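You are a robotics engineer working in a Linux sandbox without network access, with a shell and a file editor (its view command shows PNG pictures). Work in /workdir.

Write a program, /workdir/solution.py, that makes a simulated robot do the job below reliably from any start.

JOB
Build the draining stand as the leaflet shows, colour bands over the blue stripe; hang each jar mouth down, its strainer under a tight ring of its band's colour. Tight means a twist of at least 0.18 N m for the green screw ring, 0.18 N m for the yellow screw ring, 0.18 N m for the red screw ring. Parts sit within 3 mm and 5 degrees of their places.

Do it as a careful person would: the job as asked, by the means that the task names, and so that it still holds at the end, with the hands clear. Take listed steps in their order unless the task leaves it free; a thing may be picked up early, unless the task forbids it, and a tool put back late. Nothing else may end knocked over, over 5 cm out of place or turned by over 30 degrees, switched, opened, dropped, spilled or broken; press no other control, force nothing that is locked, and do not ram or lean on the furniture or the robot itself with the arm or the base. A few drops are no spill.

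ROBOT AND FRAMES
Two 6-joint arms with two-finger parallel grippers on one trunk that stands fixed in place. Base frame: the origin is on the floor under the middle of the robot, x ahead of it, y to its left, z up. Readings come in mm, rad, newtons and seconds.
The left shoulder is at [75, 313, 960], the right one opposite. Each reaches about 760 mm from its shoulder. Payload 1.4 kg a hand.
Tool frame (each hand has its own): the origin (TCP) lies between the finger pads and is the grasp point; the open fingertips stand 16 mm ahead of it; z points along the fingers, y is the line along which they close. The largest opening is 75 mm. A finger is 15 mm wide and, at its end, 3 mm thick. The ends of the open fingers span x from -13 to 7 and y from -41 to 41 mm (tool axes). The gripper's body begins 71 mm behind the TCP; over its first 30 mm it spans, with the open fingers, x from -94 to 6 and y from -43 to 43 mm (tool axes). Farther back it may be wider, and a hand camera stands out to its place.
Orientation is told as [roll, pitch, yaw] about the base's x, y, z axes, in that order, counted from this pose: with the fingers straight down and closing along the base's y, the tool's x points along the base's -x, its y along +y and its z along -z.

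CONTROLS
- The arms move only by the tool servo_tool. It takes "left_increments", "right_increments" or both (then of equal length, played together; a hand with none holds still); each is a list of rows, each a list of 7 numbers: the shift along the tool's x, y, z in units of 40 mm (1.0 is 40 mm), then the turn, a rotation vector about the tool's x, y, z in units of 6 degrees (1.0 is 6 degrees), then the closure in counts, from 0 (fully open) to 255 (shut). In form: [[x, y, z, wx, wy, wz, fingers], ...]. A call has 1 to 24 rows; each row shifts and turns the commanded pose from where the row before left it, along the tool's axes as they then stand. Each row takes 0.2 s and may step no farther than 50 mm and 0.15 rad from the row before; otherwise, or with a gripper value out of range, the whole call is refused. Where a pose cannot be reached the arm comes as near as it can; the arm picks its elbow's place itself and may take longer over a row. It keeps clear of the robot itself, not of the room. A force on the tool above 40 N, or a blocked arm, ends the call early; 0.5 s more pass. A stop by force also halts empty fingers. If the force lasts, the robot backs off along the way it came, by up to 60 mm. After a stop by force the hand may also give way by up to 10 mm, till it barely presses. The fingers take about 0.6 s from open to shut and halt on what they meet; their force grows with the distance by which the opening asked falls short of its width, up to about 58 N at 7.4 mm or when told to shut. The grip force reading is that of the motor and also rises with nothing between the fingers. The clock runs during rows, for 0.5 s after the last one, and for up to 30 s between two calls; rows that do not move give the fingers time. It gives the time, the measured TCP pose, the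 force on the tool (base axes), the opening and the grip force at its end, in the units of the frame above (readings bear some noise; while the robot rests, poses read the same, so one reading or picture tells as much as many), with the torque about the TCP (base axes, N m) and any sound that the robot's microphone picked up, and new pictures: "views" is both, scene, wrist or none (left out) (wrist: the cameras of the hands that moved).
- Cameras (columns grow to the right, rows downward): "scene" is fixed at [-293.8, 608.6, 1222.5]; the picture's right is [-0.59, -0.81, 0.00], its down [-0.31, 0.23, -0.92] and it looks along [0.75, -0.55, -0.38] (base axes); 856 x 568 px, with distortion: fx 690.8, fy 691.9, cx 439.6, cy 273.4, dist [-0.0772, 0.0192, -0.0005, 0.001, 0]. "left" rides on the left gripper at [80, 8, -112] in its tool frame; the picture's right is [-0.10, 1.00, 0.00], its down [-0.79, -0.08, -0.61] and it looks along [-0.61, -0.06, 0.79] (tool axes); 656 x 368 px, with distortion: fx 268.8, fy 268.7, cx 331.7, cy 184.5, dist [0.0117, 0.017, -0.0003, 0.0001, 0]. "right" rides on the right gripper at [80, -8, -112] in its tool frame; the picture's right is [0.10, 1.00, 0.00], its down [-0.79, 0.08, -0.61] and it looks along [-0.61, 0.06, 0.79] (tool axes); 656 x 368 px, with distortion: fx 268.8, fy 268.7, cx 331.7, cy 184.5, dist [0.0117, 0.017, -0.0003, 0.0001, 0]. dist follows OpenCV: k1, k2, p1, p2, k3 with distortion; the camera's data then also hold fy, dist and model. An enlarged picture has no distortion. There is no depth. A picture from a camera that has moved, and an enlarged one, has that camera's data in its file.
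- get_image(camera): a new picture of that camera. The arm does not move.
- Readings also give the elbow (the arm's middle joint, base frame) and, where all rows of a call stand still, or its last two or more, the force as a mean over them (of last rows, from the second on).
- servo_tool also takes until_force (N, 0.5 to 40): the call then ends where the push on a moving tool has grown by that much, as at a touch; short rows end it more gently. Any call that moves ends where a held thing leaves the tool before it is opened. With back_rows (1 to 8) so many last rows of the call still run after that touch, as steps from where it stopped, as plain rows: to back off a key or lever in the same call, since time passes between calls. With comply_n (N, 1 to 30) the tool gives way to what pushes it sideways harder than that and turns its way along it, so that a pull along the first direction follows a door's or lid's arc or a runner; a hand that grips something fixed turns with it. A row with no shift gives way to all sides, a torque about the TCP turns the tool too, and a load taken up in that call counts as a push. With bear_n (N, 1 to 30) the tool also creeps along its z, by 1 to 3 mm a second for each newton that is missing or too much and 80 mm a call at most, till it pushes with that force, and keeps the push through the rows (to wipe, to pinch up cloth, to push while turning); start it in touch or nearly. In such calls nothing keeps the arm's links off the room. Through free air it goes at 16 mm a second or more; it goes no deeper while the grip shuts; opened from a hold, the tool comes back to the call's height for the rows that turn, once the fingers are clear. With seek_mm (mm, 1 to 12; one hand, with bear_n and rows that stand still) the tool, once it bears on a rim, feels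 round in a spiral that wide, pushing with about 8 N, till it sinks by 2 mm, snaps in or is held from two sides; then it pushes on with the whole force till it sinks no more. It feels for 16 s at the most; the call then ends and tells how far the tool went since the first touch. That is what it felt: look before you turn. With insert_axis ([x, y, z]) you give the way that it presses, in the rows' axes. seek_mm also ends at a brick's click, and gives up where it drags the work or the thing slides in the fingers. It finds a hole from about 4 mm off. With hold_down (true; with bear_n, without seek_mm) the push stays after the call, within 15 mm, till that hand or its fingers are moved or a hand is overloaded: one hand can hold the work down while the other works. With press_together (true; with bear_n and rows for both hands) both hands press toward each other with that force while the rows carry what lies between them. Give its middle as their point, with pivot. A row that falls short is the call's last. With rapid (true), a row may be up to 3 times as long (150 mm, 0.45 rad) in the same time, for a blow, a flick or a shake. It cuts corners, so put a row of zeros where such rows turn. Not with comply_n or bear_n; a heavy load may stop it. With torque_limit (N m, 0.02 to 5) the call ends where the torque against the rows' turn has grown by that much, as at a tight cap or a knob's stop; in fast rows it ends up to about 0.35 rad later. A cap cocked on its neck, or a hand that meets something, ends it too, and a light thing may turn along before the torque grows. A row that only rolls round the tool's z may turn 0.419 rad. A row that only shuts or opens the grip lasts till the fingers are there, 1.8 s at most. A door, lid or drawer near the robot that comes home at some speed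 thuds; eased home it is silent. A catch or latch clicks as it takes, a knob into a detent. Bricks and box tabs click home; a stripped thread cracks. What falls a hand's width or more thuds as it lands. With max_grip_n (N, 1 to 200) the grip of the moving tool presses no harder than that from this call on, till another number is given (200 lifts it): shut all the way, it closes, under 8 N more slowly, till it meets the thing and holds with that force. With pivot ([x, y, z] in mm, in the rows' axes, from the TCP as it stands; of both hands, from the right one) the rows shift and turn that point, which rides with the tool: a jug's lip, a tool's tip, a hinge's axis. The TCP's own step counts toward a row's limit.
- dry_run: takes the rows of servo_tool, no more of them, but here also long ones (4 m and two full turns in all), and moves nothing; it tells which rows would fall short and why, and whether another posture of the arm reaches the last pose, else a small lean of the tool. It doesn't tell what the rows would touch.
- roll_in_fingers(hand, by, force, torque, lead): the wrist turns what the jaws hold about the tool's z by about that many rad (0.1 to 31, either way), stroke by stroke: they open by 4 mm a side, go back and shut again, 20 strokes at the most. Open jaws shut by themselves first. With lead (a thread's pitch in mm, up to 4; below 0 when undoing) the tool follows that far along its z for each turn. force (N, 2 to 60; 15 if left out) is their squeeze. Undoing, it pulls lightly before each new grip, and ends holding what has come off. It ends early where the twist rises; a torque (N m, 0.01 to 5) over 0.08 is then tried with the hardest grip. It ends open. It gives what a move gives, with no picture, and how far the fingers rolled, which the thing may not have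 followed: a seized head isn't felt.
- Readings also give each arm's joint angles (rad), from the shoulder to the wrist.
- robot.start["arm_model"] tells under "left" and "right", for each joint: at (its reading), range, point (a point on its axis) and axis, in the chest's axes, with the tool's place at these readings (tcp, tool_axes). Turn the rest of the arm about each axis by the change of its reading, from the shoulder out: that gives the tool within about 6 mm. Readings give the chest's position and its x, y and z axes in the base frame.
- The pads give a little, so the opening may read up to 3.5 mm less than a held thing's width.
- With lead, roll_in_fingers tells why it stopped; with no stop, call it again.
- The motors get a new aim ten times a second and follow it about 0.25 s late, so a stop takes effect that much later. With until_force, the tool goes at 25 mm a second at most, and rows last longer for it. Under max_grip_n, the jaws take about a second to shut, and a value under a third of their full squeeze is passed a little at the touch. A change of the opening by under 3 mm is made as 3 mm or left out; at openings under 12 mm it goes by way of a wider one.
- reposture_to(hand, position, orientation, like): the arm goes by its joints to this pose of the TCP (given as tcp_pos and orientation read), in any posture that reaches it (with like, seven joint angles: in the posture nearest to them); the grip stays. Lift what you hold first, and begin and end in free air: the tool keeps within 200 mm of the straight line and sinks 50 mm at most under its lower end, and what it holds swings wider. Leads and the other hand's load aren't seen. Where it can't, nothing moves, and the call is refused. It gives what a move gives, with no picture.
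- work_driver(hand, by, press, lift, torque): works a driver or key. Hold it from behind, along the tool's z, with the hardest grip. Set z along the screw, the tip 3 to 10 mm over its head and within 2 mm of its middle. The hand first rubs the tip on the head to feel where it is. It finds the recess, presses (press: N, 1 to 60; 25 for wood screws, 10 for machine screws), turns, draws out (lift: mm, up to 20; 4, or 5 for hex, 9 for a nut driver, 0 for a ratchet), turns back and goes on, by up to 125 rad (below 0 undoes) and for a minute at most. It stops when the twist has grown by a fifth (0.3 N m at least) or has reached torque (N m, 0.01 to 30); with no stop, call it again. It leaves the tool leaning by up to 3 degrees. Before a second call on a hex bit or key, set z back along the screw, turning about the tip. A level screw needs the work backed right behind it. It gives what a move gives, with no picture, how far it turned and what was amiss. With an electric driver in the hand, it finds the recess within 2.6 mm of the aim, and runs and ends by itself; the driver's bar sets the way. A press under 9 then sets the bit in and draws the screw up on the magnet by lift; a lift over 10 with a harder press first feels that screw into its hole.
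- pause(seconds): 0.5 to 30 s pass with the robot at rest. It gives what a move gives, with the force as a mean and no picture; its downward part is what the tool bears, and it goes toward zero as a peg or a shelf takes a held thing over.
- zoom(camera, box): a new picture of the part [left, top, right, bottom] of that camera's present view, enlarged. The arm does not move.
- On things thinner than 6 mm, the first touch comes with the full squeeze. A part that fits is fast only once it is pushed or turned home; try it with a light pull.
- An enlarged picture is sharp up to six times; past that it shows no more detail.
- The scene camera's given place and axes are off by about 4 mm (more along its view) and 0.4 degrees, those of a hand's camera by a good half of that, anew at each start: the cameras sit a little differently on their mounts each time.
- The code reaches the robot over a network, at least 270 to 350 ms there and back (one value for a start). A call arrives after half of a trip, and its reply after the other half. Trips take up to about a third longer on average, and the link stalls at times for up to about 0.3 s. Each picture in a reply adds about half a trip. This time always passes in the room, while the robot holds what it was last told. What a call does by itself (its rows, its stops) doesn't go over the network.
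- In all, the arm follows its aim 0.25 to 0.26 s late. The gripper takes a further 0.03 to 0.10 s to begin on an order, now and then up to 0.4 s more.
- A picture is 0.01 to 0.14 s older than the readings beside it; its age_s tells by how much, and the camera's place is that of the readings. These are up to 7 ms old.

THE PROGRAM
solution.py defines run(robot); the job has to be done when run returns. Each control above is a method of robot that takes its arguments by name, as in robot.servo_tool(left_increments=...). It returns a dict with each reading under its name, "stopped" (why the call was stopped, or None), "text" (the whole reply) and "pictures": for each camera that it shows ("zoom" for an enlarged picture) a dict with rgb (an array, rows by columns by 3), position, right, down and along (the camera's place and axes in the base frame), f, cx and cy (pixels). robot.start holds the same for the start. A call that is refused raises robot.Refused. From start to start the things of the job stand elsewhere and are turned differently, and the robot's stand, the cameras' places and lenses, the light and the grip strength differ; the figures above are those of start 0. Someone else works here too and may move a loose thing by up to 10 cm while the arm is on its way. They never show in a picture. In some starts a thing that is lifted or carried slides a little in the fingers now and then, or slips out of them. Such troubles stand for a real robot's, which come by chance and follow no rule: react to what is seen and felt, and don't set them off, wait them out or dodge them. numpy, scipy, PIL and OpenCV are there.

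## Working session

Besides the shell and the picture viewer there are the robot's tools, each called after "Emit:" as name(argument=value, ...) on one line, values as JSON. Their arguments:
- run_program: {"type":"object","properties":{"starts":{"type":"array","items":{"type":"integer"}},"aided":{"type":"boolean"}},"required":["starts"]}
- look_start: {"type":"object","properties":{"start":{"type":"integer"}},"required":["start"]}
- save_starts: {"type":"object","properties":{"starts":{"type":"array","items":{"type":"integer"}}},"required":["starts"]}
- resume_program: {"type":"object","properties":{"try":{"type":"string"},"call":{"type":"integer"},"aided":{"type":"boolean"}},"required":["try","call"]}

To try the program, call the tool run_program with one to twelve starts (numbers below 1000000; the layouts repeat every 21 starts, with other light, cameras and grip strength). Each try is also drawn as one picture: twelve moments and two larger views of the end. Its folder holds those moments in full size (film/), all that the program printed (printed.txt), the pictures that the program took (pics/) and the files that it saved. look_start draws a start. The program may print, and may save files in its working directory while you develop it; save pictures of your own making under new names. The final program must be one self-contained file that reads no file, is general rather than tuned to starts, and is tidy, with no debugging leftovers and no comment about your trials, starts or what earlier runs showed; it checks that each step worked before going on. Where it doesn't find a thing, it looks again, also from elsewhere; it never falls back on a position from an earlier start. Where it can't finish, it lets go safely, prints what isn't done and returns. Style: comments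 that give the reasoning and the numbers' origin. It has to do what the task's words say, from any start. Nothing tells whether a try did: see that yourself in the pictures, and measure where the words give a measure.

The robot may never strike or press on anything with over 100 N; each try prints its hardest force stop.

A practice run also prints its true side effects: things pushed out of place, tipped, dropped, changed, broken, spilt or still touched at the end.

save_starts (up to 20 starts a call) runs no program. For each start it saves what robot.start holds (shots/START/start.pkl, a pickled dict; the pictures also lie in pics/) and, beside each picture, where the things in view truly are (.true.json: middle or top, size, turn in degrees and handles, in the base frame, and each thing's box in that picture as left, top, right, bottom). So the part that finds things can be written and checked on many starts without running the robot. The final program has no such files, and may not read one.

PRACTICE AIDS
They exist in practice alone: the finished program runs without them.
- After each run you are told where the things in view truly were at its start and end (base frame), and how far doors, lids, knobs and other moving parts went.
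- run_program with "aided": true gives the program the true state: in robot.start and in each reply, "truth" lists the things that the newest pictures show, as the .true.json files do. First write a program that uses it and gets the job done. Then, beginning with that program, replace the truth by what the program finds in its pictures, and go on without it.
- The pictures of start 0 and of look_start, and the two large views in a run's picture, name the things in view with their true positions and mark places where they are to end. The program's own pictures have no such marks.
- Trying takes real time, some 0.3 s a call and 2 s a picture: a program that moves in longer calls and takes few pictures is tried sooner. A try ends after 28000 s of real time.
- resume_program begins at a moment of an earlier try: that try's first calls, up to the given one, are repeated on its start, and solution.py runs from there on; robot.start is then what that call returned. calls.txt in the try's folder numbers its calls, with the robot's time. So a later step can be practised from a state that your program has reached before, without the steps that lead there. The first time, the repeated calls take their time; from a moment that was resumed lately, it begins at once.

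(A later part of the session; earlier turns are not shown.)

```bash
cd /workdir/dev; wc -l src/*.py; cat src/10_geometry.py src/20_kinematics.py
```

```text
   103 src/10_geometry.py
    61 src/20_kinematics.py
   236 src/30_shapes.py
   108 src/40_arm.py
   262 src/50_pictures.py
   113 src/60_estimate.py
   268 src/70_finding.py
   261 src/80_planning.py
   136 src/85_motion.py
   410 src/90_handling.py
   122 src/92_searching.py
   318 src/95_job.py
  2398 total
import itertools

import cv2
import numpy as np
from scipy.sparse.csgraph import dijkstra
from scipy.spatial import ConvexHull
from scipy.spatial.transform import Rotation

cv2.setNumThreads(1)

# ----------------------------------------------------------------------------------------------------------------
# Geometry. Lengths are mm and angles rad. A pose is a 4 x 4 matrix; most helpers take stacks of them as well.
# ----------------------------------------------------------------------------------------------------------------

DEG = np.pi / 180
X, Y, UP = np.eye(3)
DOWN = np.diag([-1.0, 1.0, -1.0])  # the tool's axes at orientation [0, 0, 0]


def norm(v):
    return np.sqrt((np.asarray(v, float) ** 2).sum(-1))


def unit(v):
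    return v / (norm(v)[..., None] + 1e-12)


def cross(a, b):
    a, b = np.asarray(a), np.asarray(b)
    return a[..., [1, 2, 0]] * b[..., [2, 0, 1]] - a[..., [2, 0, 1]] * b[..., [1, 2, 0]]


def pose(place=(0, 0, 0), axes=np.eye(3)):
    place = np.asarray(place, float)
    T = np.zeros(np.broadcast_shapes(place.shape[:-1], axes.shape[:-2]) + (4, 4))
    T[..., :3, :3], T[..., :3, 3], T[..., 3, 3] = axes, place, 1
    return T


def turn(axis, angle):
    """The pose that turns about axis 0, 1 or 2."""
    angle = np.asarray(angle, float)
    i, j = (axis + 1) % 3, (axis + 2) % 3
    T = np.zeros(angle.shape + (4, 4))
    T[..., axis, axis] = T[..., 3, 3] = 1
    T[..., i, i] = T[..., j, j] = np.cos(angle)
    T[..., j, i], T[..., i, j] = np.sin(angle), -np.sin(angle)
    return T


def rotation(vector):
    return Rotation.from_rotvec(vector).as_matrix()


def rotation_vector(R):
    return Rotation.from_matrix(R).as_rotvec()


def inverse(T):
    R = np.swapaxes(T[..., :3, :3], -1, -2)
    return pose(-(R @ T[..., :3, 3:])[..., 0], R)


def carry(T, points):
    """Points (n x 3) given in the frame T, told in the frame that T is given in."""
    return points @ np.swapaxes(T[..., :3, :3], -1, -2) + T[..., None, :3, 3]


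def local(T, points):
    """The reverse of carry, for one pose."""
    return (points - T[:3, 3]) @ T[:3, :3]


def shifted(T, by):
    T = T.copy()
    T[..., :3, 3] += by
    return T


def nudged(T, change):
    """T shifted by change[:3] and turned about its own origin by change[3:], both in the outer axes."""
    return pose(T[..., :3, 3] + change[..., :3], rotation(change[..., 3:]) @ T[..., :3, :3])


def difference(A, B):
    """The change that takes A to B."""
    turned = rotation_vector(B[..., :3, :3] @ np.swapaxes(A[..., :3, :3], -1, -2))
    return np.concatenate([B[..., :3, 3] - A[..., :3, 3], turned], -1)


def angle_between(a, b):
    return np.arctan2(norm(cross(a, b)), (a * b).sum(-1))


def swung(T, axis):
    """T turned about its origin by the least angle that lays its z along the given axis."""
    return nudged(T, np.r_[0, 0, 0, unit(cross(T[:3, 2], axis)) * angle_between(T[:3, 2], axis)])


def grid(*values):
    """All combinations of the values, as one flat array for each."""
    return [g.ravel() for g in np.meshgrid(*[np.asarray(v, float) for v in values], indexing="ij")]


# ----------------------------------------------------------------------------------------------------------------
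# The arm in closed form. The lengths and ranges are those of robot.start["arm_model"]; the six angles are counted
# so that both arms share one formula (all zero: upper arm, forearm and tool point straight up).
# ----------------------------------------------------------------------------------------------------------------

HANDS = ("left", "right")
FOOT = {"left": np.array([60.0, 300.0, 960.0]), "right": np.array([60.0, -300.0, 960.0])}
SHOULDER, UPPER_ARM, FOREARM, WRIST, TOOL = (20, 0, 0), 264.0, (-60, 0, 245), 74.0, (44, 0, 166.3)
# The ranges, less a margin. The elbow stays 20 degrees short of stretched, where it would lose its hold on the reach.
LOWEST = np.array([-120, -85, 34, -85, -82, -115]) * DEG
HIGHEST = np.array([120, 115, 170, 85, 82, 115]) * DEG


def links(angles):
    """The frames of upper arm, forearm, wrist and tool, from the arm's foot."""
    a = np.moveaxis(angles, -1, 0)
    upper = turn(2, a[0]) @ pose(SHOULDER) @ turn(1, a[1])
    fore = upper @ pose(UPPER_ARM * UP) @ turn(1, a[2])
    wrist = fore @ pose(FOREARM) @ turn(1, a[3])
    return upper, fore, wrist, wrist @ pose(WRIST * UP) @ turn(0, a[4]) @ turn(2, a[5]) @ pose(TOOL)


def solve_angles(T):
    """The elbow-up angles that put the tool at T (from the foot); not-a-number where it is out of reach."""
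    centre = T[..., :3, 3] - T[..., :3, :3] @ np.array(TOOL)
    heading = np.arctan2(centre[..., 1], centre[..., 0])
    M = turn(2, -heading) @ T
    pitch = np.arctan2(M[..., 0, 2], M[..., 2, 2]) % (2 * np.pi)
    out = norm(centre[..., :2]) - SHOULDER[0] - WRIST * np.sin(pitch)
    up = centre[..., 2] - WRIST * np.cos(pitch)
    fore = norm(FOREARM)
    cosine = (out ** 2 + up ** 2 - UPPER_ARM ** 2 - fore ** 2) / (2 * UPPER_ARM * fore)
    bend = np.arccos(np.where(np.abs(cosine) < 1, cosine, np.nan))
    lift = np.arctan2(out, up) - np.arctan2(fore * np.sin(bend), UPPER_ARM + fore * cosine)
    elbow = bend + np.arctan2(-FOREARM[0], FOREARM[2])
    return np.stack([heading, lift, elbow, pitch - lift - elbow, -np.arcsin(np.clip(M[..., 1, 2], -1, 1)),
                     np.arctan2(M[..., 1, 0], M[..., 1, 1])], -1)


def leeway(angles):
    """How far the angles keep from the ends of their ranges (rad); below zero where they can't be taken."""
    return np.nan_to_num(np.minimum(angles - LOWEST, HIGHEST - angles).min(-1), nan=-9.0)


def levers(angles):
    """The lever (m) that the hand's weight has about each joint."""
    upper, fore, wrist, tool = links(angles)
    hand = carry(tool, np.array([[-40.0, 0, -120]]))[..., 0, :]
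    joints = [(upper, 1), (fore, 1), (wrist, 1), (wrist @ pose(WRIST * UP), 0)]
    arms = [cross(F[..., :3, k], hand - F[..., :3, 3])[..., 2] / -1000 for F, k in joints]
    return np.stack([0 * arms[0], *arms, 0 * arms[0]], -1)


def read_pose(reply, hand):
    return pose(reply[hand + "_tcp_pos"], Rotation.from_euler("xyz", reply[hand + "_orientation"]).as_matrix() @ DOWN)


def read_angles(reply, hand):
    return solve_angles(shifted(read_pose(reply, hand), -FOOT[hand]))
```

```bash
cd /workdir/dev; cat src/30_shapes.py src/40_arm.py
```

```text
# ----------------------------------------------------------------------------------------------------------------
# Shapes. One model of each part serves to find it, to tell what it hides and to keep clear of it. The outer sizes
# are the parts' own; the finer ones (chamfers, slots, necks) were measured in enlarged pictures.
# ----------------------------------------------------------------------------------------------------------------

TABLE = 735.0  # height of the table top; the calibration puts the arms' feet where this holds
BOARD = 10.0  # thickness of the two blue boards
SOCKET_X, SOCKET_TOP, SOCKET_FLOOR, DISH_FLOOR = 124.0, 23.0, 4.5, 3.0
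LEG_HALF, LEG_SHOULDER = 40.5, 26.5  # from the leg's middle to its ends, and to the shoulder that bears the bar
BAR_HALF = 4.0
BAR_HEIGHT = SOCKET_FLOOR + LEG_HALF + LEG_SHOULDER + BAR_HALF  # of its middle, in the finished stand
HOLES, BANDS = (-74.0, 0.0, 74.0), ("green", "yellow", "red")  # the holes' places along the bar; the bands' colours
JAR_HALF, JAR_RADIUS, JAR_SHOULDER, NECK_RADIUS = 51.0, 28.0, 33.0, 19.0
STRAINER_HALF, FLANGE = 6.5, 2.0
RING_HALF, RING_LIP = 8.0, 3.0
MESH_TOP = JAR_HALF + FLANGE  # heights over a jar's middle: of its strainer's top, and of its tight ring's middle
RING_HOME = MESH_TOP + RING_LIP - RING_HALF


class Convex:
    """A convex body, less the convex holes that are cut through it."""

    def __init__(self, corners, holes=()):
        self.corners = np.asarray(corners, float)
        planes = np.unique(ConvexHull(self.corners).equations.round(6), axis=0)
        self.normals, self.offsets, self.holes = planes[:, :3].T, planes[:, 3], holes

    def distance(self, points):
        """Below zero inside; outside it is never more than the true distance."""
        d = (points @ self.normals + self.offsets).max(-1)
        for hole in self.holes:
            d = np.maximum(d, -hole.distance(points))
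        return d

    def span(self, eye, rays):
        """Where the lines eye + t * rays enter and leave the body."""
        slope = rays @ self.normals
        t = -(eye @ self.normals + self.offsets) / np.where(np.abs(slope) < 1e-9, 1e-9, slope)
        return np.where(slope < -1e-9, t, -1e9).max(-1), np.where(slope >= -1e-9, t, 1e9).min(-1)

    def hides(self, eye, points, skin):
        """Whether more than skin mm of the body lie between the eye and each point."""
        length = norm(points - eye)
        rays = (points - eye) / length[:, None]
        enter, leave = self.span(eye, rays)
        enter, leave = np.maximum(enter, 0), np.minimum(leave, length)
        depth = leave - enter
        for hole in self.holes:
            a, b = hole.span(eye, rays)
            depth -= np.maximum(np.minimum(b, leave) - np.maximum(a, enter), 0)
        return depth > skin


def box(a, b, z0, z1, x=0.0, y=0.0, holes=()):
    return Convex(list(itertools.product((x - a, x + a), (y - b, y + b), (z0, z1))), holes)


def drum(radius, z0, z1, x=0.0, holes=()):
    return Convex(np.vstack([circle(radius, z, 20, x)[:, :3] for z in (z0, z1)]), holes)


def line(a, b, step=5.0, margin=1.5):
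    """Points along an edge, each followed by the edge's direction."""
    a, b = np.array(a, float), np.array(b, float)
    length = norm(b - a)
    count = max(1, round((length - 2 * margin) / step))
    along = margin + (np.arange(count) + 0.5) / count * (length - 2 * margin)
    return np.c_[a + along[:, None] * unit(b - a), np.tile(unit(b - a), (count, 1))]


def rectangle(a, b, z, x=0.0, y=0.0, **spacing):
    corners = [(x - a, y - b, z), (x + a, y - b, z), (x + a, y + b, z), (x - a, y + b, z)]
    return np.vstack([line(p, q, **spacing) for p, q in zip(corners, corners[1:] + corners[:1])])


def uprights(a, b, z0, z1, x=0.0, **spacing):
    return np.vstack([line((x + i * a, j * b, z0), (x + i * a, j * b, z1), **spacing) for i in (-1, 1) for j in (-1, 1)])


def circle(radius, z, count=32, x=0.0):
    a = np.arange(count) * 2 * np.pi / count
    return np.c_[x + radius * np.cos(a), radius * np.sin(a), z + 0 * a, -np.sin(a), np.cos(a), 0 * a]


class Rest:
    """One way to lie: turned by so many quarter turns about x or y, with the origin at this height. level is the
    height at which its cross-section is easiest to see, and it looks the same again after a spin of period.
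    risk is the cost of putting a part down that way."""

    def __init__(self, about, quarters, height, level, period, risk=np.inf):
        self.pose = shifted(turn(about, quarters * np.pi / 2), height * UP)
        self.level, self.period, self.risk = level, period * DEG, risk


class Shape:
    """bodies: its solid. edges: its sharp edges. sides: (radius, z0, z1) of its round walls, whose outline depends
    on where the eye is. rests: the ways in which it can lie on a level top, the usual one first. coloured, opaque:
    how many of the bodies, if not all, show its colour, and hide its own far edges."""

    def __init__(self, bodies, edges=(), sides=(), rests=(), coloured=None, opaque=None):
        self.bodies, self.sides, self.rests = bodies, sides, rests
        self.coloured, self.opaque = bodies[:coloured], bodies[:opaque]
        self.edges = np.vstack([np.zeros((0, 6)), *edges])
        self.corners = np.vstack([body.corners for body in bodies])
        self.radius = norm(self.corners).max()
        self.round = bool(sides)

    def distance(self, points):
        return np.min([body.distance(points) for body in self.bodies], axis=0)

    def hides(self, eye, points, skin=0.8):
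        return np.any([body.hides(eye, points, skin) for body in self.bodies], axis=0)

    def filling(self):
        """Points some 12 mm apart that stand for the solid when it is carried."""
        low, high = self.corners.min(0), self.corners.max(0)
        points = np.c_[tuple(grid(*[np.linspace(a, b, 2 + int((b - a) / 14)) for a, b in zip(low, high)]))]
        return np.vstack([self.corners[::2], points[np.abs(self.distance(points) + 1) < 3]])

    def outline(self, eye):
        edges = [self.edges]
        for radius, z0, z1 in self.sides:
            if norm(eye[:2]) > 1.1 * radius:
                for a in np.arctan2(eye[1], eye[0]) + np.array([-1, 1]) * np.arccos(radius / norm(eye[:2])):
                    x, y = radius * np.cos(a), radius * np.sin(a)
                    edges.append(line((x, y, z0), (x, y, z1), step=max(2.0, (z1 - z0) / 14), margin=0.5))
        return np.vstack(edges)


ENDS = (-SOCKET_X, SOCKET_X)
LEAFLET = np.array([(x, y, z) for x in (-210, 210) for y, z in ((-96, 6), (51.5, 263.5), (-40, 6))])
# A jar is clear, with walls 2.5 mm thick. Its inner edges show best, and its colour only within them.
JAR_INSIDE, JAR_NECK = drum(25.8, -48.5, 30.5), drum(NECK_RADIUS, 30, JAR_HALF)
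JAR_BODY = drum(JAR_RADIUS, -JAR_HALF, JAR_SHOULDER)
JAR_RIMS = [circle(r, z) for r, z in ((JAR_RADIUS, -JAR_HALF), (25.4, -48), (25.4, 30), (JAR_RADIUS, JAR_SHOULDER))]
JAR_WALLS = [(JAR_RADIUS, -JAR_HALF, JAR_SHOULDER), (25.4, -48, 30)]
RING_RIMS = [(14.8, RING_HALF), (22.2, RING_HALF), (23.2, -RING_HALF)]
STANDING, LYING = Rest(0, 0, JAR_HALF, 45, 0, 0), Rest(0, 1, JAR_RADIUS, JAR_RADIUS, 360, 1)
SHAPES = {
    "trunk": Shape([box(215, 450, 0, 895, -85), drum(60, 0, 2000)]),  # the robot's own platform and mast
    "board": Shape(
        [box(135, 150, BOARD - 1.5, BOARD), box(135, 150, 0, BOARD)], [rectangle(135, 150, BOARD, step=10, margin=5)],
        rests=[Rest(0, 0, 0, 9.5, 180)], coloured=1),
    "leaflet": Shape(  # an A3 card that leans back by 30 degrees on a prop
        [Convex(LEAFLET), Convex([(x, y, z) for x in (-208, 208) for y, z in ((-80, 0), (96, 0), (56, 255))])],
        [line(*LEAFLET[list(ends)], step=12) for ends in ((0, 3), (0, 1), (3, 4), (1, 4))],
        rests=[Rest(2, -1.5, 0, 6.5, 90)], coloured=1),  # it faces the robot
    "holder": Shape([box(11, 30.5, -LEG_HALF, 12 - LEG_HALF)]),  # these two are told in the frame of the part on them
    "trestles": Shape([box(4, 37, -20, -BAR_HALF, x) for x in (-106, 106)]),
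    "unknown": Shape([box(500, 900, 0, 80, 630)]),  # where things may stand that haven't been seen
    "cloth": Shape([box(105, 52, 0, 55)], rests=[Rest(0, 0, 0, 15, 180)]),
    "dish": Shape(
        [box(141, 54, 0, 13.7, holes=[box(136.7, 49.7, DISH_FLOOR, 99)])]
        + [box(10.3, 30.3, 0, SOCKET_TOP, x, holes=[box(6.4, 26.4, DISH_FLOOR, 99, x)]) for x in ENDS],
        [rectangle(a, b, z, step=7, margin=10) for a, b, z in ((141, 54, 13.7), (136.7, 49.7, 13.7), (141, 54, 0))]
        + [rectangle(a, b, SOCKET_TOP, x, step=3, margin=2) for x in ENDS for a, b in ((10.3, 30.3), (6.4, 26.4))],
        rests=[Rest(0, 0, 0, 2.5, 180)]),
    "leg": Shape(
        [box(5, 25, -LEG_HALF, LEG_SHOULDER), box(5, 14, LEG_SHOULDER, 37.5), box(3.5, 12, 37.5, LEG_HALF)],
        [uprights(5, 25, -LEG_HALF, LEG_SHOULDER, step=4), uprights(5, 14, LEG_SHOULDER, 37.5, step=3, margin=1),
         rectangle(3.5, 12, LEG_HALF, step=3), rectangle(5, 25, -LEG_HALF, step=3)]
        + [rectangle(5, 5.5, LEG_SHOULDER, y=y, step=3) for y in (-19.5, 19.5)],
        rests=[Rest(0, 0, LEG_HALF, 45, 180, 1.5), Rest(1, 1, 5, 9, 360, 0), Rest(0, 1, 25, 30, 360)]),
    "bar": Shape(
        [box(138, 37, -BAR_HALF, BAR_HALF, holes=[drum(24.6, -99, 99, x) for x in HOLES]
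             + [box(5.7, 14.8, -99, 99, x) for x in ENDS])],
        [rectangle(138, 37, z, step=7) for z in (-BAR_HALF, BAR_HALF)]
        + [circle(24.5, BAR_HALF, 28, x) for x in HOLES]
        + [rectangle(5.7, 14.8, BAR_HALF, x, step=3) for x in ENDS],
        rests=[Rest(0, 0, 20, 23, 180), Rest(0, 0, BAR_HALF, 7, 180, 0)]),  # it comes on trestles, 16 mm high
    "ring": Shape(
        [drum(23, -RING_HALF, 5.5, holes=[drum(19.5, -9, 5)]), drum(21.8, 5, RING_HALF, holes=[drum(14.7, 4, 9)])],
        [circle(r, z) for r, z in RING_RIMS + [(19.7, -RING_HALF)]],
        [(23.2, -RING_HALF, 5)], [Rest(0, 0, RING_HALF, 14, 0, 0), Rest(0, 2, RING_HALF, 2, 0), Rest(0, 1, 23, 38, 360)]),
    "strainer": Shape(
        [drum(19, STRAINER_HALF - FLANGE, STRAINER_HALF), drum(15.9, -5.2, STRAINER_HALF - FLANGE),
         drum(14.5, -STRAINER_HALF, 0)],
        [circle(19.3, STRAINER_HALF), circle(19.3, STRAINER_HALF - FLANGE), circle(14, STRAINER_HALF),
         circle(14.7, -STRAINER_HALF)], [(15.9, -5, 4)],
        [Rest(0, 0, STRAINER_HALF, 12, 0, 0), Rest(0, 2, STRAINER_HALF, 1.5, 0)],
        coloured=1),  # the plug mirrors whatever it stands on
    "jar": Shape(
        [JAR_INSIDE, JAR_NECK, JAR_BODY],
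        JAR_RIMS + [circle(NECK_RADIUS, JAR_HALF), circle(17.1, JAR_HALF), circle(17, 30, 20)],
        JAR_WALLS + [(NECK_RADIUS, JAR_SHOULDER + 2, JAR_HALF)],
        [STANDING, LYING, Rest(0, 2, JAR_HALF, 57, 0)], coloured=2, opaque=0),
    "capped jar": Shape(
        [drum(23, RING_HOME - 8, RING_HOME + 5.5), drum(21.8, RING_HOME + 5, RING_HOME + 8), JAR_INSIDE, JAR_NECK, JAR_BODY],
        JAR_RIMS + [circle(r, RING_HOME + z) for r, z in RING_RIMS],
        JAR_WALLS + [(23.2, RING_HOME - 8, RING_HOME + 5)],
        [STANDING, LYING, Rest(0, 2, RING_HOME + RING_HALF, 57, 0)], coloured=4, opaque=2),
}

# The hand, in the tool's frame. A finger is a plate with a straight front edge (x = 7) and a back edge that flares
# toward the root; it thickens from 3 mm at the tip. Each row holds z, the back edge's x and the thickness.
FINGER = np.array([(17, -2, 3), (10, -8, 3.2), (2, -14, 3.6), (-8, -23, 6), (-18, -33, 9), (-30, -47, 13),
                   (-39, -68, 16), (-46, -97, 19), (-60, -97, 20)])
WIDEST = 75.0


def finger_balls():
    balls = []
    for z, back, thick in FINGER[:-1]:
        r = thick / 2
        for x in np.linspace(back + r, 7 - r, 2 + int((7 - back - 2 * r) / max(2.2 * r, 6))):
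            balls.append((x, r, z - r * (z > 16), r + 0.3))
    return np.array(balls)


FINGER_BALLS = finger_balls()
HAND_BALLS = np.array(
    [(x, y, -68, 15) for x in (-82, -57, -32, -7) for y in (-32, 0, 32)]  # the plate that the fingers run on
    + [(-88, 0, -92, 17), (-44, 0, -98, 33), (-44, 0, -132, 33), (-44, 0, -166, 36)]  # the motors behind it
    + [(x, 0, -120, 8) for x in (-5, 12, 29, 46, 63)] + [(89, -5, -120, 18), (89, 5, -120, 18)])  # stick and camera
LINK_BALLS = (np.array([(0, 0, z, 45) for z in (-5, 60, 130, 200, 264)]),
              np.array([(-60, 0, z, 38) for z in (50, 105, 160, 215)]),
              np.array([(0, 0, 0, 40), (-35, 0, 25, 38), (-55, 0, 64, 36), (-82, 0, 64, 36)]))


def hand_balls(tools, widths):
    """Centres and radii of balls that fill the hand, for tool poses with their openings."""
    balls = np.vstack([FINGER_BALLS, FINGER_BALLS * [1, -1, 1, 1], HAND_BALLS])
    sides = np.repeat([0.5, -0.5, 0], [len(FINGER_BALLS), len(FINGER_BALLS), len(HAND_BALLS)])
    apart = np.asarray(widths)[..., None] * tools[..., :3, 1]
    return carry(tools, balls[:, :3]) + sides[:, None] * apart[..., None, :], balls[:, 3]


def hand_shape(width, spare):
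    """What of the hand its own camera can see, grown by spare mm."""
    bodies = [box(55 + spare, 62 + spare, -110, -50 + spare, -45)]
    for side, rows in itertools.product((-1, 1), (FINGER[:6], FINGER[5:])):
        bodies.append(Convex([(x, side * (width / 2 + y), z + spare * (z > 16)) for z, back, thick in rows
                              for x in (back - spare, 7 + spare) for y in (-spare / 3, thick + spare)]))
    return Shape(bodies)


# ----------------------------------------------------------------------------------------------------------------
# Where the hands truly are. The readings come from the motors, so they miss the joints' zero errors, how the arm
# stands on its foot, how it bends under its own weight and the play in its gears. The pictures tell these.
# ----------------------------------------------------------------------------------------------------------------

ZEROS, STAND, MOUNT, BEND = slice(0, 6), slice(6, 12), slice(12, 18), slice(18, 24)
# What to expect of them, and within how much: the hand is 2 to 6 degrees and some mm off, the camera's mount 2 mm
# and 0.2 degrees. The bend is in rad for each metre of the hand's lever; light wrists give most.
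USUAL_ERRORS = np.r_[np.zeros(18), np.array([0, 1.6, -0.6, 4.7, 8.5, 0]) * DEG]
ERROR_SPREAD = np.r_[np.array([0.7, 1, 1, 3, 2.5, 4]) * DEG, 10, 6, 8, np.array([0.4, 1.2, 0.3]) * DEG,
                     2.2, 2.2, 2.2, [0.25 * DEG] * 3, np.array([0.01, 0.6, 0.7, 1, 2.5, 0.01]) * DEG]
PLAY = np.array([0.1, 0.02, 0.02, 0.0, 0.05, 0.05]) * DEG  # how far each link trails its motor
STICKING = np.array([0.12, 0.25, 0.1, 0.1, 0.14, 0.13]) * DEG  # how far each motor trails its aim
STIFFNESS = np.array([80, 90, 90, 9, 10, 10.0])  # N m for each rad by which a motor is kept from its aim
WOBBLE_SPREAD = np.r_[[0.6] * 3, [0.12 * DEG] * 3]  # what all of this leaves unexplained in any one posture


class Arm:
    """What is known of one arm: its errors, what it was last told and what it last read."""

    def __init__(self, hand, start):
        self.hand, self.errors = hand, USUAL_ERRORS.copy()
        self.angles = read_angles(start, hand)
        self.aim = self.angles.copy()
        self.closure, self.width = 0.0, start[hand + "_grip_width"]
        self.first_picture = start["pictures"][hand]
        self.lens = inverse(read_pose(start, hand)) @ camera_pose(self.first_picture)
        self.held, self.held_width = None, 0.0
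        self.white = np.zeros(3)
        self.wobble = np.zeros(6)
        self.force, self.torque = np.zeros(3), np.zeros(3)

    def frames(self, angles, errors=None):
        """Where the links truly are at these readings."""
        e = self.errors if errors is None else errors
        foot = nudged(pose(FOOT[self.hand]), e[..., STAND])
        return [foot @ F for F in links(angles + e[..., ZEROS] + e[..., BEND] * levers(angles))]

    def tool_at(self, angles):
        return self.frames(angles)[3]

    def angles_for(self, T):
        """The readings at which the tool truly is at T."""
        foot = nudged(pose(FOOT[self.hand]), self.errors[STAND])
        angles = solve_angles(inverse(foot) @ T) - self.errors[ZEROS]
        return angles - self.errors[BEND] * levers(angles)

    def link_angles(self):
        """The readings, less the play: a link trails its motor on the side away from where the motor pulls."""
        return self.angles - PLAY * np.tanh((self.aim - self.angles) / 0.002)

    def tool(self):
        return nudged(self.tool_at(self.link_angles()), self.wobble)

    def holding(self):
        """Whether the fingers are shut on the width that they should be; their pads give by up to 3.5 mm."""
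        return self.closure == 255 and self.held_width - 4.5 < self.width < self.held_width + 3

    def balls(self, angles, width, loaded=False):
        """Centres and radii of balls that fill the arm, from the shoulder out, then its hand and what that holds."""
        *frames, tool = self.frames(angles)
        sets = [(carry(F, balls[:, :3]), balls[:, 3]) for F, balls in zip(frames, LINK_BALLS)] + [hand_balls(tool, width)]
        if loaded and self.held:
            points = carry(self.held.pose, self.held.shape.filling())
            sets.append((carry(tool, points), np.ones(len(points))))
        return np.concatenate([centres for centres, _ in sets], -2), np.concatenate([radii for _, radii in sets])


def lead_for(angles, force, point=(0, 0, 0)):
    """How far beyond the angles the aims must lie for a point of the tool to push with this force (N) and no other."""
    ahead = (links(angles[..., None, :] + 1e-3 * np.eye(6))[3] - links(angles)[3][..., None, :, :]) @ np.r_[point, 1]
    return (ahead[..., :3] * force[..., None, :]).sum(-1) / STIFFNESS


class Stance:
    """An arm at the moment of a picture, with the wobble that it had just then."""

    def __init__(self, arm):
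        self.arm, self.angles, self.width = arm, arm.link_angles(), arm.width
        self.wobble = np.zeros(6)
        self.balls = arm.balls(self.angles, self.width)
        self.own_hand = hand_shape(self.width, 3.0)
        self.update()

    def update(self):
        """Works out the tool's pose, and how it changes with the arm's errors and the wobble."""
        step = 1e-5
        errors = self.arm.errors + np.vstack([np.zeros(len(ERROR_SPREAD)), step * np.eye(len(ERROR_SPREAD))])
        tools = nudged(self.arm.frames(self.angles, errors)[3], self.wobble)
        cameras = tools @ self.arm.lens @ nudged(np.eye(4), errors[:, MOUNT])
        self.tool, self.camera = tools[0], cameras[0]
        self.tool_slope = np.c_[difference(tools[0], tools[1:]).T / step, np.eye(6)]
        self.camera_slope = np.c_[difference(cameras[0], cameras[1:]).T / step,
                                  moved_to(self.camera[:3, 3] - self.tool[:3, 3])]


def moved_to(lever):
    """Turns a small change of pose at one point of a body into that at the point lever away from it."""
    M = np.eye(6)
    M[:3, 3:] = cross(np.eye(3), lever).T
    return M


def camera_pose(picture):
    axes = Rotation.from_matrix(np.array([picture["right"], picture["down"], picture["along"]]).T).as_matrix()
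    return pose(picture["position"], axes)
```

```bash
cd /workdir/dev; cat src/80_planning.py
```

```text
# ----------------------------------------------------------------------------------------------------------------
# Planning: ways to hold a part, postures that reach it and paths that keep clear of everything.
# ----------------------------------------------------------------------------------------------------------------

TRUNK, UNKNOWN = Thing("trunk", np.eye(4)), Thing("unknown", pose(TABLE * UP))
RISE = 65.0  # the hand comes down from this high, which brings the finger tips over a standing jar
FAR = 45.0  # gaps wider than this aren't worked out
ROOM = 28.0  # kept on the way: the arm cuts corners by up to 15 mm and hangs up to 10 mm low
PARKED = {"left": np.array([55, -25, 125, 65, 0, 0]) * DEG, "right": np.array([-55, -25, 125, 65, 0, 0]) * DEG}


class Grips:
    """Ways to hold a part: the tool's pose in the part's frame, the width between the pads, the opening on the way
    in, and a cost for those that hold it less well or are awkward."""

    def __init__(self, kind, poses, widths, openings, costs):
        self.kind, self.poses, self.widths, self.openings, self.costs = kind, poses, widths, openings, costs

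    def __getitem__(self, which):
        return Grips(self.kind, self.poses[which], self.widths[which], self.openings[which], self.costs[which])

    def __len__(self):
        return len(self.costs)

    def cost(self):
        return self.costs.min(initial=np.inf)

    def best(self):
        return self[self.costs.argmin()]


def pinches(kind, *places):
    """Each place is (point, the axis along which the fingers close, width, how far toward the tips the point lies,
    the fingers' room a side on the way in, cost). The hand may come from any side about the closing axis."""
    rows = []
    for point, axis, width, depth, room, cost in places:
        for flip, tilt in itertools.product((0,) if SHAPES[kind].round else (0, np.pi), np.arange(0, 360, 6) * DEG):
            closing = turn(2, flip + np.pi / 2 * (axis == 0))
            # The narrow end of a finger is centred on x = 2.
            T = pose(point, DOWN) @ closing @ turn(1, tilt) @ pose((-2, 0, -depth))
            rows.append((T, width, min(width + 2 * room, WIDEST), cost))
    grips = Grips(kind, *map(np.array, zip(*rows)))
    centres, radii = hand_balls(grips.poses, grips.openings)
    return grips[(SHAPES[kind].distance(centres) - radii).min(-1) > 2.5]


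BODY_PINCHES = [((0, 0, z), 1, 2 * JAR_RADIUS, 2, 9.5, 0) for z in (15, -8, -30)]
GRIPS = {
    "leg": pinches("leg", ((0, 0, 16), 0, 10, 4, 10, 0), ((0, 0, -22), 0, 10, 6, 10, 0.3),
                   ((0, 0, 12), 1, 50, 13.5, 8, 0.8), ((0, 0, 12), 1, 50, 15.5, 8, 1.2)),
    # The bar is too wide for the hand, so it is taken by a web between two holes, or by the rail beside one.
    "bar": pinches("bar", *[((x, 0, 0), 0, 27, depth, 13, cost) for x in (-37, 37) for depth, cost in ((9, 0), (15, 1))],
                   *[((0, y, 0), 1, 13.5, depth, 13, cost) for y in (-30.5, 30.5) for depth, cost in ((9, 0.3), (15, 1))]),
    "ring": pinches("ring", ((0, 0, 0), 1, 46, 12, 8, 0), ((0, 0, 2), 1, 46, 12, 8, 0.2)),
    # Only the very tips hold a strainer's flange, so that they stay above the jar's rim until the plug is in.
    "strainer": pinches("strainer", ((0, 0, 5.5), 1, 38, 13, 8, 0), ((0, 0, -2), 1, 32, 12, 9, 1)),
    "jar": pinches("jar", *BODY_PINCHES, ((0, 0, 44), 1, 2 * NECK_RADIUS, 10, 8, 0.4)),
    "capped jar": pinches("capped jar", *BODY_PINCHES, ((0, 0, RING_HOME), 1, 46, 12, 8, 0.3)),
}


def grip_in_use(arm):
    """The grip that the arm has now, as a set of one."""
    opening = min(arm.held_width + 12, WIDEST)
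    return Grips(arm.held.kind, inverse(arm.held.pose)[None], *np.array([[arm.held_width], [opening], [0]]))


def twins(kind, T, step=10):
    """The poses in which a part looks just as it does at T."""
    spins = np.arange(0, 360, step if SHAPES[kind].round else 180 if kind == "leg" else 360)
    return T @ turn(2, spins * DEG)


def ball_gaps(a, b):
    """The least gap between two sets of balls."""
    (centres_a, radii_a), (centres_b, radii_b) = a, b
    squares = ((centres_a ** 2).sum(-1)[..., :, None] + (centres_b ** 2).sum(-1)[..., None, :]
               - 2 * centres_a @ np.swapaxes(centres_b, -1, -2))
    return (np.sqrt(np.abs(squares)) - radii_a[:, None] - radii_b).min((-1, -2))


def gaps(arm, angles, widths, things, loaded=False):
    """For each posture, the gaps to the table, to the arm's own upper part, to the trunk and to each thing."""
    centres, radii = arm.balls(angles, widths, loaded)
    upper, hand = len(LINK_BALLS[0]), sum(map(len, LINK_BALLS))
    radii = radii + 3 * (radii > 12)  # the bulky parts are known less well than the fingers
    found = [(centres[..., 2] - radii).min(-1) - TABLE,
             ball_gaps((centres[:, :upper], radii[:upper]), (centres[:, hand::3], radii[hand::3]))]
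    centres, radii = centres[:, upper - 1:], np.broadcast_to(radii[upper - 1:], centres[:, upper - 1:, 0].shape)
    for thing in [TRUNK] + [thing for thing in things if thing.holder is not arm]:
        points = local(thing.place(), centres)
        corners = thing.shape.corners
        near = np.maximum(points - corners.max(0), corners.min(0) - points).max(-1) < radii + FAR
        gap = np.full(near.shape, FAR)
        gap[near] = thing.shape.distance(points[near]) - radii[near]
        found.append(gap.min(-1))
    return np.minimum(np.stack(found, -1), FAR)


def usable(arm, grips, T, things, rise=RISE):
    """Those of the grips with which the arm can come straight down to a part at T from rise mm above, and go back up.
    Each is turned to its handiest twin, and what is awkward about it is added to its cost."""
    spins, things = twins(grips.kind, np.eye(4)), things + [Thing(grips.kind, T)]
    tools = T @ spins[:, None] @ grips.poses
    at = np.nonzero(tools[..., 2, 2] < 0.35)
    centres, radii = hand_balls(tools[at], grips.openings[at[1]])
    keep = ((centres[..., 2] - radii).min(-1) > TABLE) & (leeway(arm.angles_for(tools[at])) > 0)
    at = at[0][keep], at[1][keep]
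    cost = 0.4 * (1 + tools[at][:, 2, 2])
    for height in (0, rise, rise / 2, rise / 5):
        angles = arm.angles_for(shifted(tools[at], height * UP))
        room = leeway(angles)
        gap = np.vstack([gaps(arm, np.nan_to_num(angles[i:i + 200]), grips.openings[at[1][i:i + 200]], things)
                         for i in range(0, max(len(angles), 1), 200)])
        cost += 0.3 * ramp(room, 15 * DEG, 0) + 0.5 * np.exp(-np.maximum(gap, 0) / 4).sum(-1)
        keep = (room > 0) & (gap.min(-1) > (8 if height == rise else 0.8))
        at, cost = (at[0][keep], at[1][keep]), cost[keep]
    costs = np.full(tools.shape[:2], np.inf)
    costs[at] = cost
    poses, costs = spins[costs.argmin(0)] @ grips.poses, grips.costs + costs.min(0)
    return Grips(grips.kind, poses, grips.widths, grips.openings, costs)[np.isfinite(costs)]


def free_spots(table, things, taker, giver, room_needed):
    """Places on the table or a board where one arm can put a part down for the other, best first. At 340 mm from its
    foot an arm stands upright over a part with the most room in all its joints."""
    spots = np.c_[tuple(grid(np.arange(200, 620, 15), np.arange(-600, 601, 15), (0,)))]
    spots[:, 2] = ground(things, spots)
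    room = 70 - table.distance(spots)
    for thing in [TRUNK] + things:
        if thing.holder is None:
            corners = carry(thing.pose, thing.shape.corners)
            away = Convex([(x, y, z) for x, y, _ in corners for z in (-1e4, 1e4)]).distance(spots)
            # The hand's bulk begins 45 mm up, so low things may be nearer than tall ones, or the dish that gets tall.
            low = corners[:, 2].max() < TABLE + 45 and thing.kind != "dish"
            room = np.minimum(room, np.abs(away) + 70 if thing.kind == "board" else away + 55 * low)
    out = {arm: norm((spots - FOOT[arm.hand])[:, :2]) for arm in (taker, giver)}
    worth = np.minimum(room, room_needed + 35) / 60 - np.abs(out[taker] - 340) / 120 - np.maximum(out[giver] - 400, 0) / 150
    worth[room < room_needed] = -np.inf
    found = []
    while np.isfinite(worth.max()) and len(found) < 8:
        found.append(spots[worth.argmax()])
        worth[norm(spots - found[-1]) < 50] = -np.inf
    return found


def plan_handover(giver, taker, grips, things, random, roll=0.0):
    """The giver's posture and the taker's grip for passing a part on in the air, or None. The taker comes in along
    its fingers; the giver can still roll by so much, and leaves along its own."""
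    part = giver.held
    spins = twins(part.kind, np.eye(4), 15)
    which = np.tile(np.arange(len(grips)), len(spins))
    poses = (spins[:, None] @ grips.poses).reshape(-1, 4, 4)
    rolls = turn(2, np.linspace(0, roll, 1 + int(roll / 0.7)))
    centres, radii = hand_balls(inverse(part.pose) @ rolls, grip_in_use(giver).openings[0])
    givers_hand = centres.reshape(-1, 3), np.tile(radii, len(rolls))
    room = np.full(len(poses), FAR)
    for back, i in itertools.product((0, 15, 40), range(0, len(poses), 50)):
        some = slice(i, i + 50)
        centres, radii = hand_balls(poses[some] @ pose(-back * UP), grips.openings[which[some]])
        room[some] = np.minimum(room[some], ball_gaps((centres, radii), givers_hand))
        room[some][(part.shape.distance(centres) - radii).min(-1) < 2] = 0
    free = np.flatnonzero(room > 5)
    if not len(free):
        return None
    tools = pose(random.uniform((280, -130, 900), (520, 130, 1100), (12000, 3)), Rotation.random(12000, random).as_matrix())
    moves = np.vstack([rolls, pose(-RISE * UP) @ rolls[[0, -1]]])
    ease = leeway(giver.angles_for(tools[:, None] @ moves)).min(-1)
    pick, grip = random.choice(np.flatnonzero(ease > 0), 20000), random.choice(free, 20000)
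    takes = tools[pick] @ part.pose @ poses[grip]
    ease = np.min([ease[pick]] + [leeway(taker.angles_for(takes @ T)) for T in (np.eye(4), pose(-RISE * UP))], 0)
    cost = (grips.costs[which[grip]] + 2 * ramp(ease, 20 * DEG, 0) + 2 * ramp(room[grip], 40, 0)
            + (tools[pick, 2, 3] - TABLE) / 500)
    for i in np.argsort(np.where(ease > 0, cost, np.inf))[:min(200, (ease > 0).sum())]:
        gives = giver.angles_for(tools[pick[i]] @ moves)
        comes = taker.angles_for(takes[i] @ np.array([np.eye(4), pose(-RISE * UP)]))
        if min(gaps(giver, gives, WIDEST, things, True).min(), gaps(taker, comes, WIDEST, [t for t in things if t is not part]).min()) > ROOM:
            centres, radii = taker.balls(comes[0], WIDEST)
            if ball_gaps(giver.balls(gives, WIDEST), (centres[radii > 30], radii[radii > 30])).min() > 40:
                chosen = grips[which[grip[i]]]
                chosen.poses = poses[grip[i]]
                return gives[0], chosen
    return None


def path_length(angles):
    """How far the hand travels over each step; a turn counts as the way of a point 300 mm from it."""
    tools = links(angles)[3]
    steps = difference(tools[:-1], tools[1:])
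    return np.maximum(norm(steps[:, :3]), 300 * norm(steps[:, 3:]))


def plan_path(arm, goal, things, other, random):
    """Corners of a path in joint space from the arm's posture to the goal; None if there is none. Of all the straight
    pieces between some handy postures, only those on the shortest way so far are checked."""
    others_balls = other.balls(other.angles, other.width)

    def slack(angles):
        apart = ball_gaps(arm.balls(angles, arm.width, True), others_balls)
        return np.minimum(gaps(arm, angles, arm.width, things, True).min(-1), apart)

    ends = np.array([arm.angles, goal])
    end_slack, end_tools = slack(ends), links(ends)[3]

    def clear(angles):
        away = norm(links(angles)[3][:, None, :3, 3] - end_tools[:, :3, 3])
        return slack(angles) > np.minimum(ROOM, (end_slack - 2 + 0.25 * away).min(-1))

    lifted = [solve_angles(shifted(end_tools, height * UP)) for height in (40, 90)]
    leaning = [ends + np.array([0, -2, 1, 0, 0, 0]) * k * DEG for k in (4, 9, 16)]
    mixed = ends[0] + random.uniform(-0.2, 1.2, (60, 6)) * (goal - ends[0]) + random.normal(0, 0.25, (60, 6))
    nodes = np.vstack([*lifted, *leaning, mixed - np.array([0, 0.3, 0, 0, 0, 0]), PARKED[arm.hand]])
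    nodes = nodes[leeway(nodes) > 0]
    nodes = np.vstack([ends, nodes[clear(nodes)]])
    lengths = norm((nodes[:, None] - nodes) * [3, 3, 2.5, 1.5, 1.2, 0.8]) + 0.15
    checked = set()
    while len(checked) < 400:
        before = dijkstra(lengths, indices=1, return_predecessors=True)[1]
        if before[0] < 0:
            break
        way = [0]
        while way[-1] != 1:
            way.append(before[way[-1]])
        for a, b in zip(way, way[1:]):
            if (a, b) not in checked:
                checked.add((a, b))
                if not clear(np.linspace(nodes[a], nodes[b], 3 + int(lengths[a, b] * 12))).all():
                    lengths[a, b] = lengths[b, a] = np.inf
                    break
        else:
            return nodes[way]
    return None


def vantage(arm, marks, things, busy, random, distances=(170, 450), across=None):
    """A posture from which the arm's camera sees the marks well, or None. It keeps clear of the other arm in each of
    its busy postures, and looks across the given line of sight if it can."""
    count, middle = 12000, marks.mean(0)
    heading, dip = random.uniform(0, 2 * np.pi, count), random.uniform(15, 80, count) * DEG
    distance = random.uniform(*distances, count)
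    # The marks should show 15 degrees above the picture's middle, where the fingers are out of the way.
    cameras = (pose(middle) @ turn(2, heading) @ turn(1, np.pi / 2 + dip) @ pose(-distance[:, None] * UP)
               @ turn(2, random.uniform(0, 2 * np.pi, count)) @ turn(0, -15 * DEG))
    angles = arm.angles_for(cameras @ inverse(arm.lens))
    worth = -distance / 150 - np.abs(dip - 45 * DEG) - 0.1 * norm(angles - arm.angles)
    if across is not None:
        worth += 1.5 * norm(cross(unit(middle - cameras[:, :3, 3]), across))
    reachable, free = np.flatnonzero(leeway(angles) > 3 * DEG), []
    for some in np.array_split(reachable[np.argsort(-worth[reachable])], 1 + len(reachable) // 200):
        if len(some) and len(free) < 40:
            room = gaps(arm, angles[some], WIDEST, things + [UNKNOWN], True).min(-1)
            for balls in busy:
                room = np.minimum(room, ball_gaps(arm.balls(angles[some], WIDEST, True), balls) - 15)
            free += some[room > ROOM][:40].tolist()
    for i in free:
        eye = cameras[i, :3, 3]
        hidden = [thing.shape.hides(local(thing.place(), eye), local(thing.place(), marks), 3) for thing in things]
        worth[i] -= 4 * np.any(hidden + [behind(balls, eye, marks) for balls in busy], 0).mean()
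    return angles[max(free, key=lambda i: worth[i])] if free else None
```

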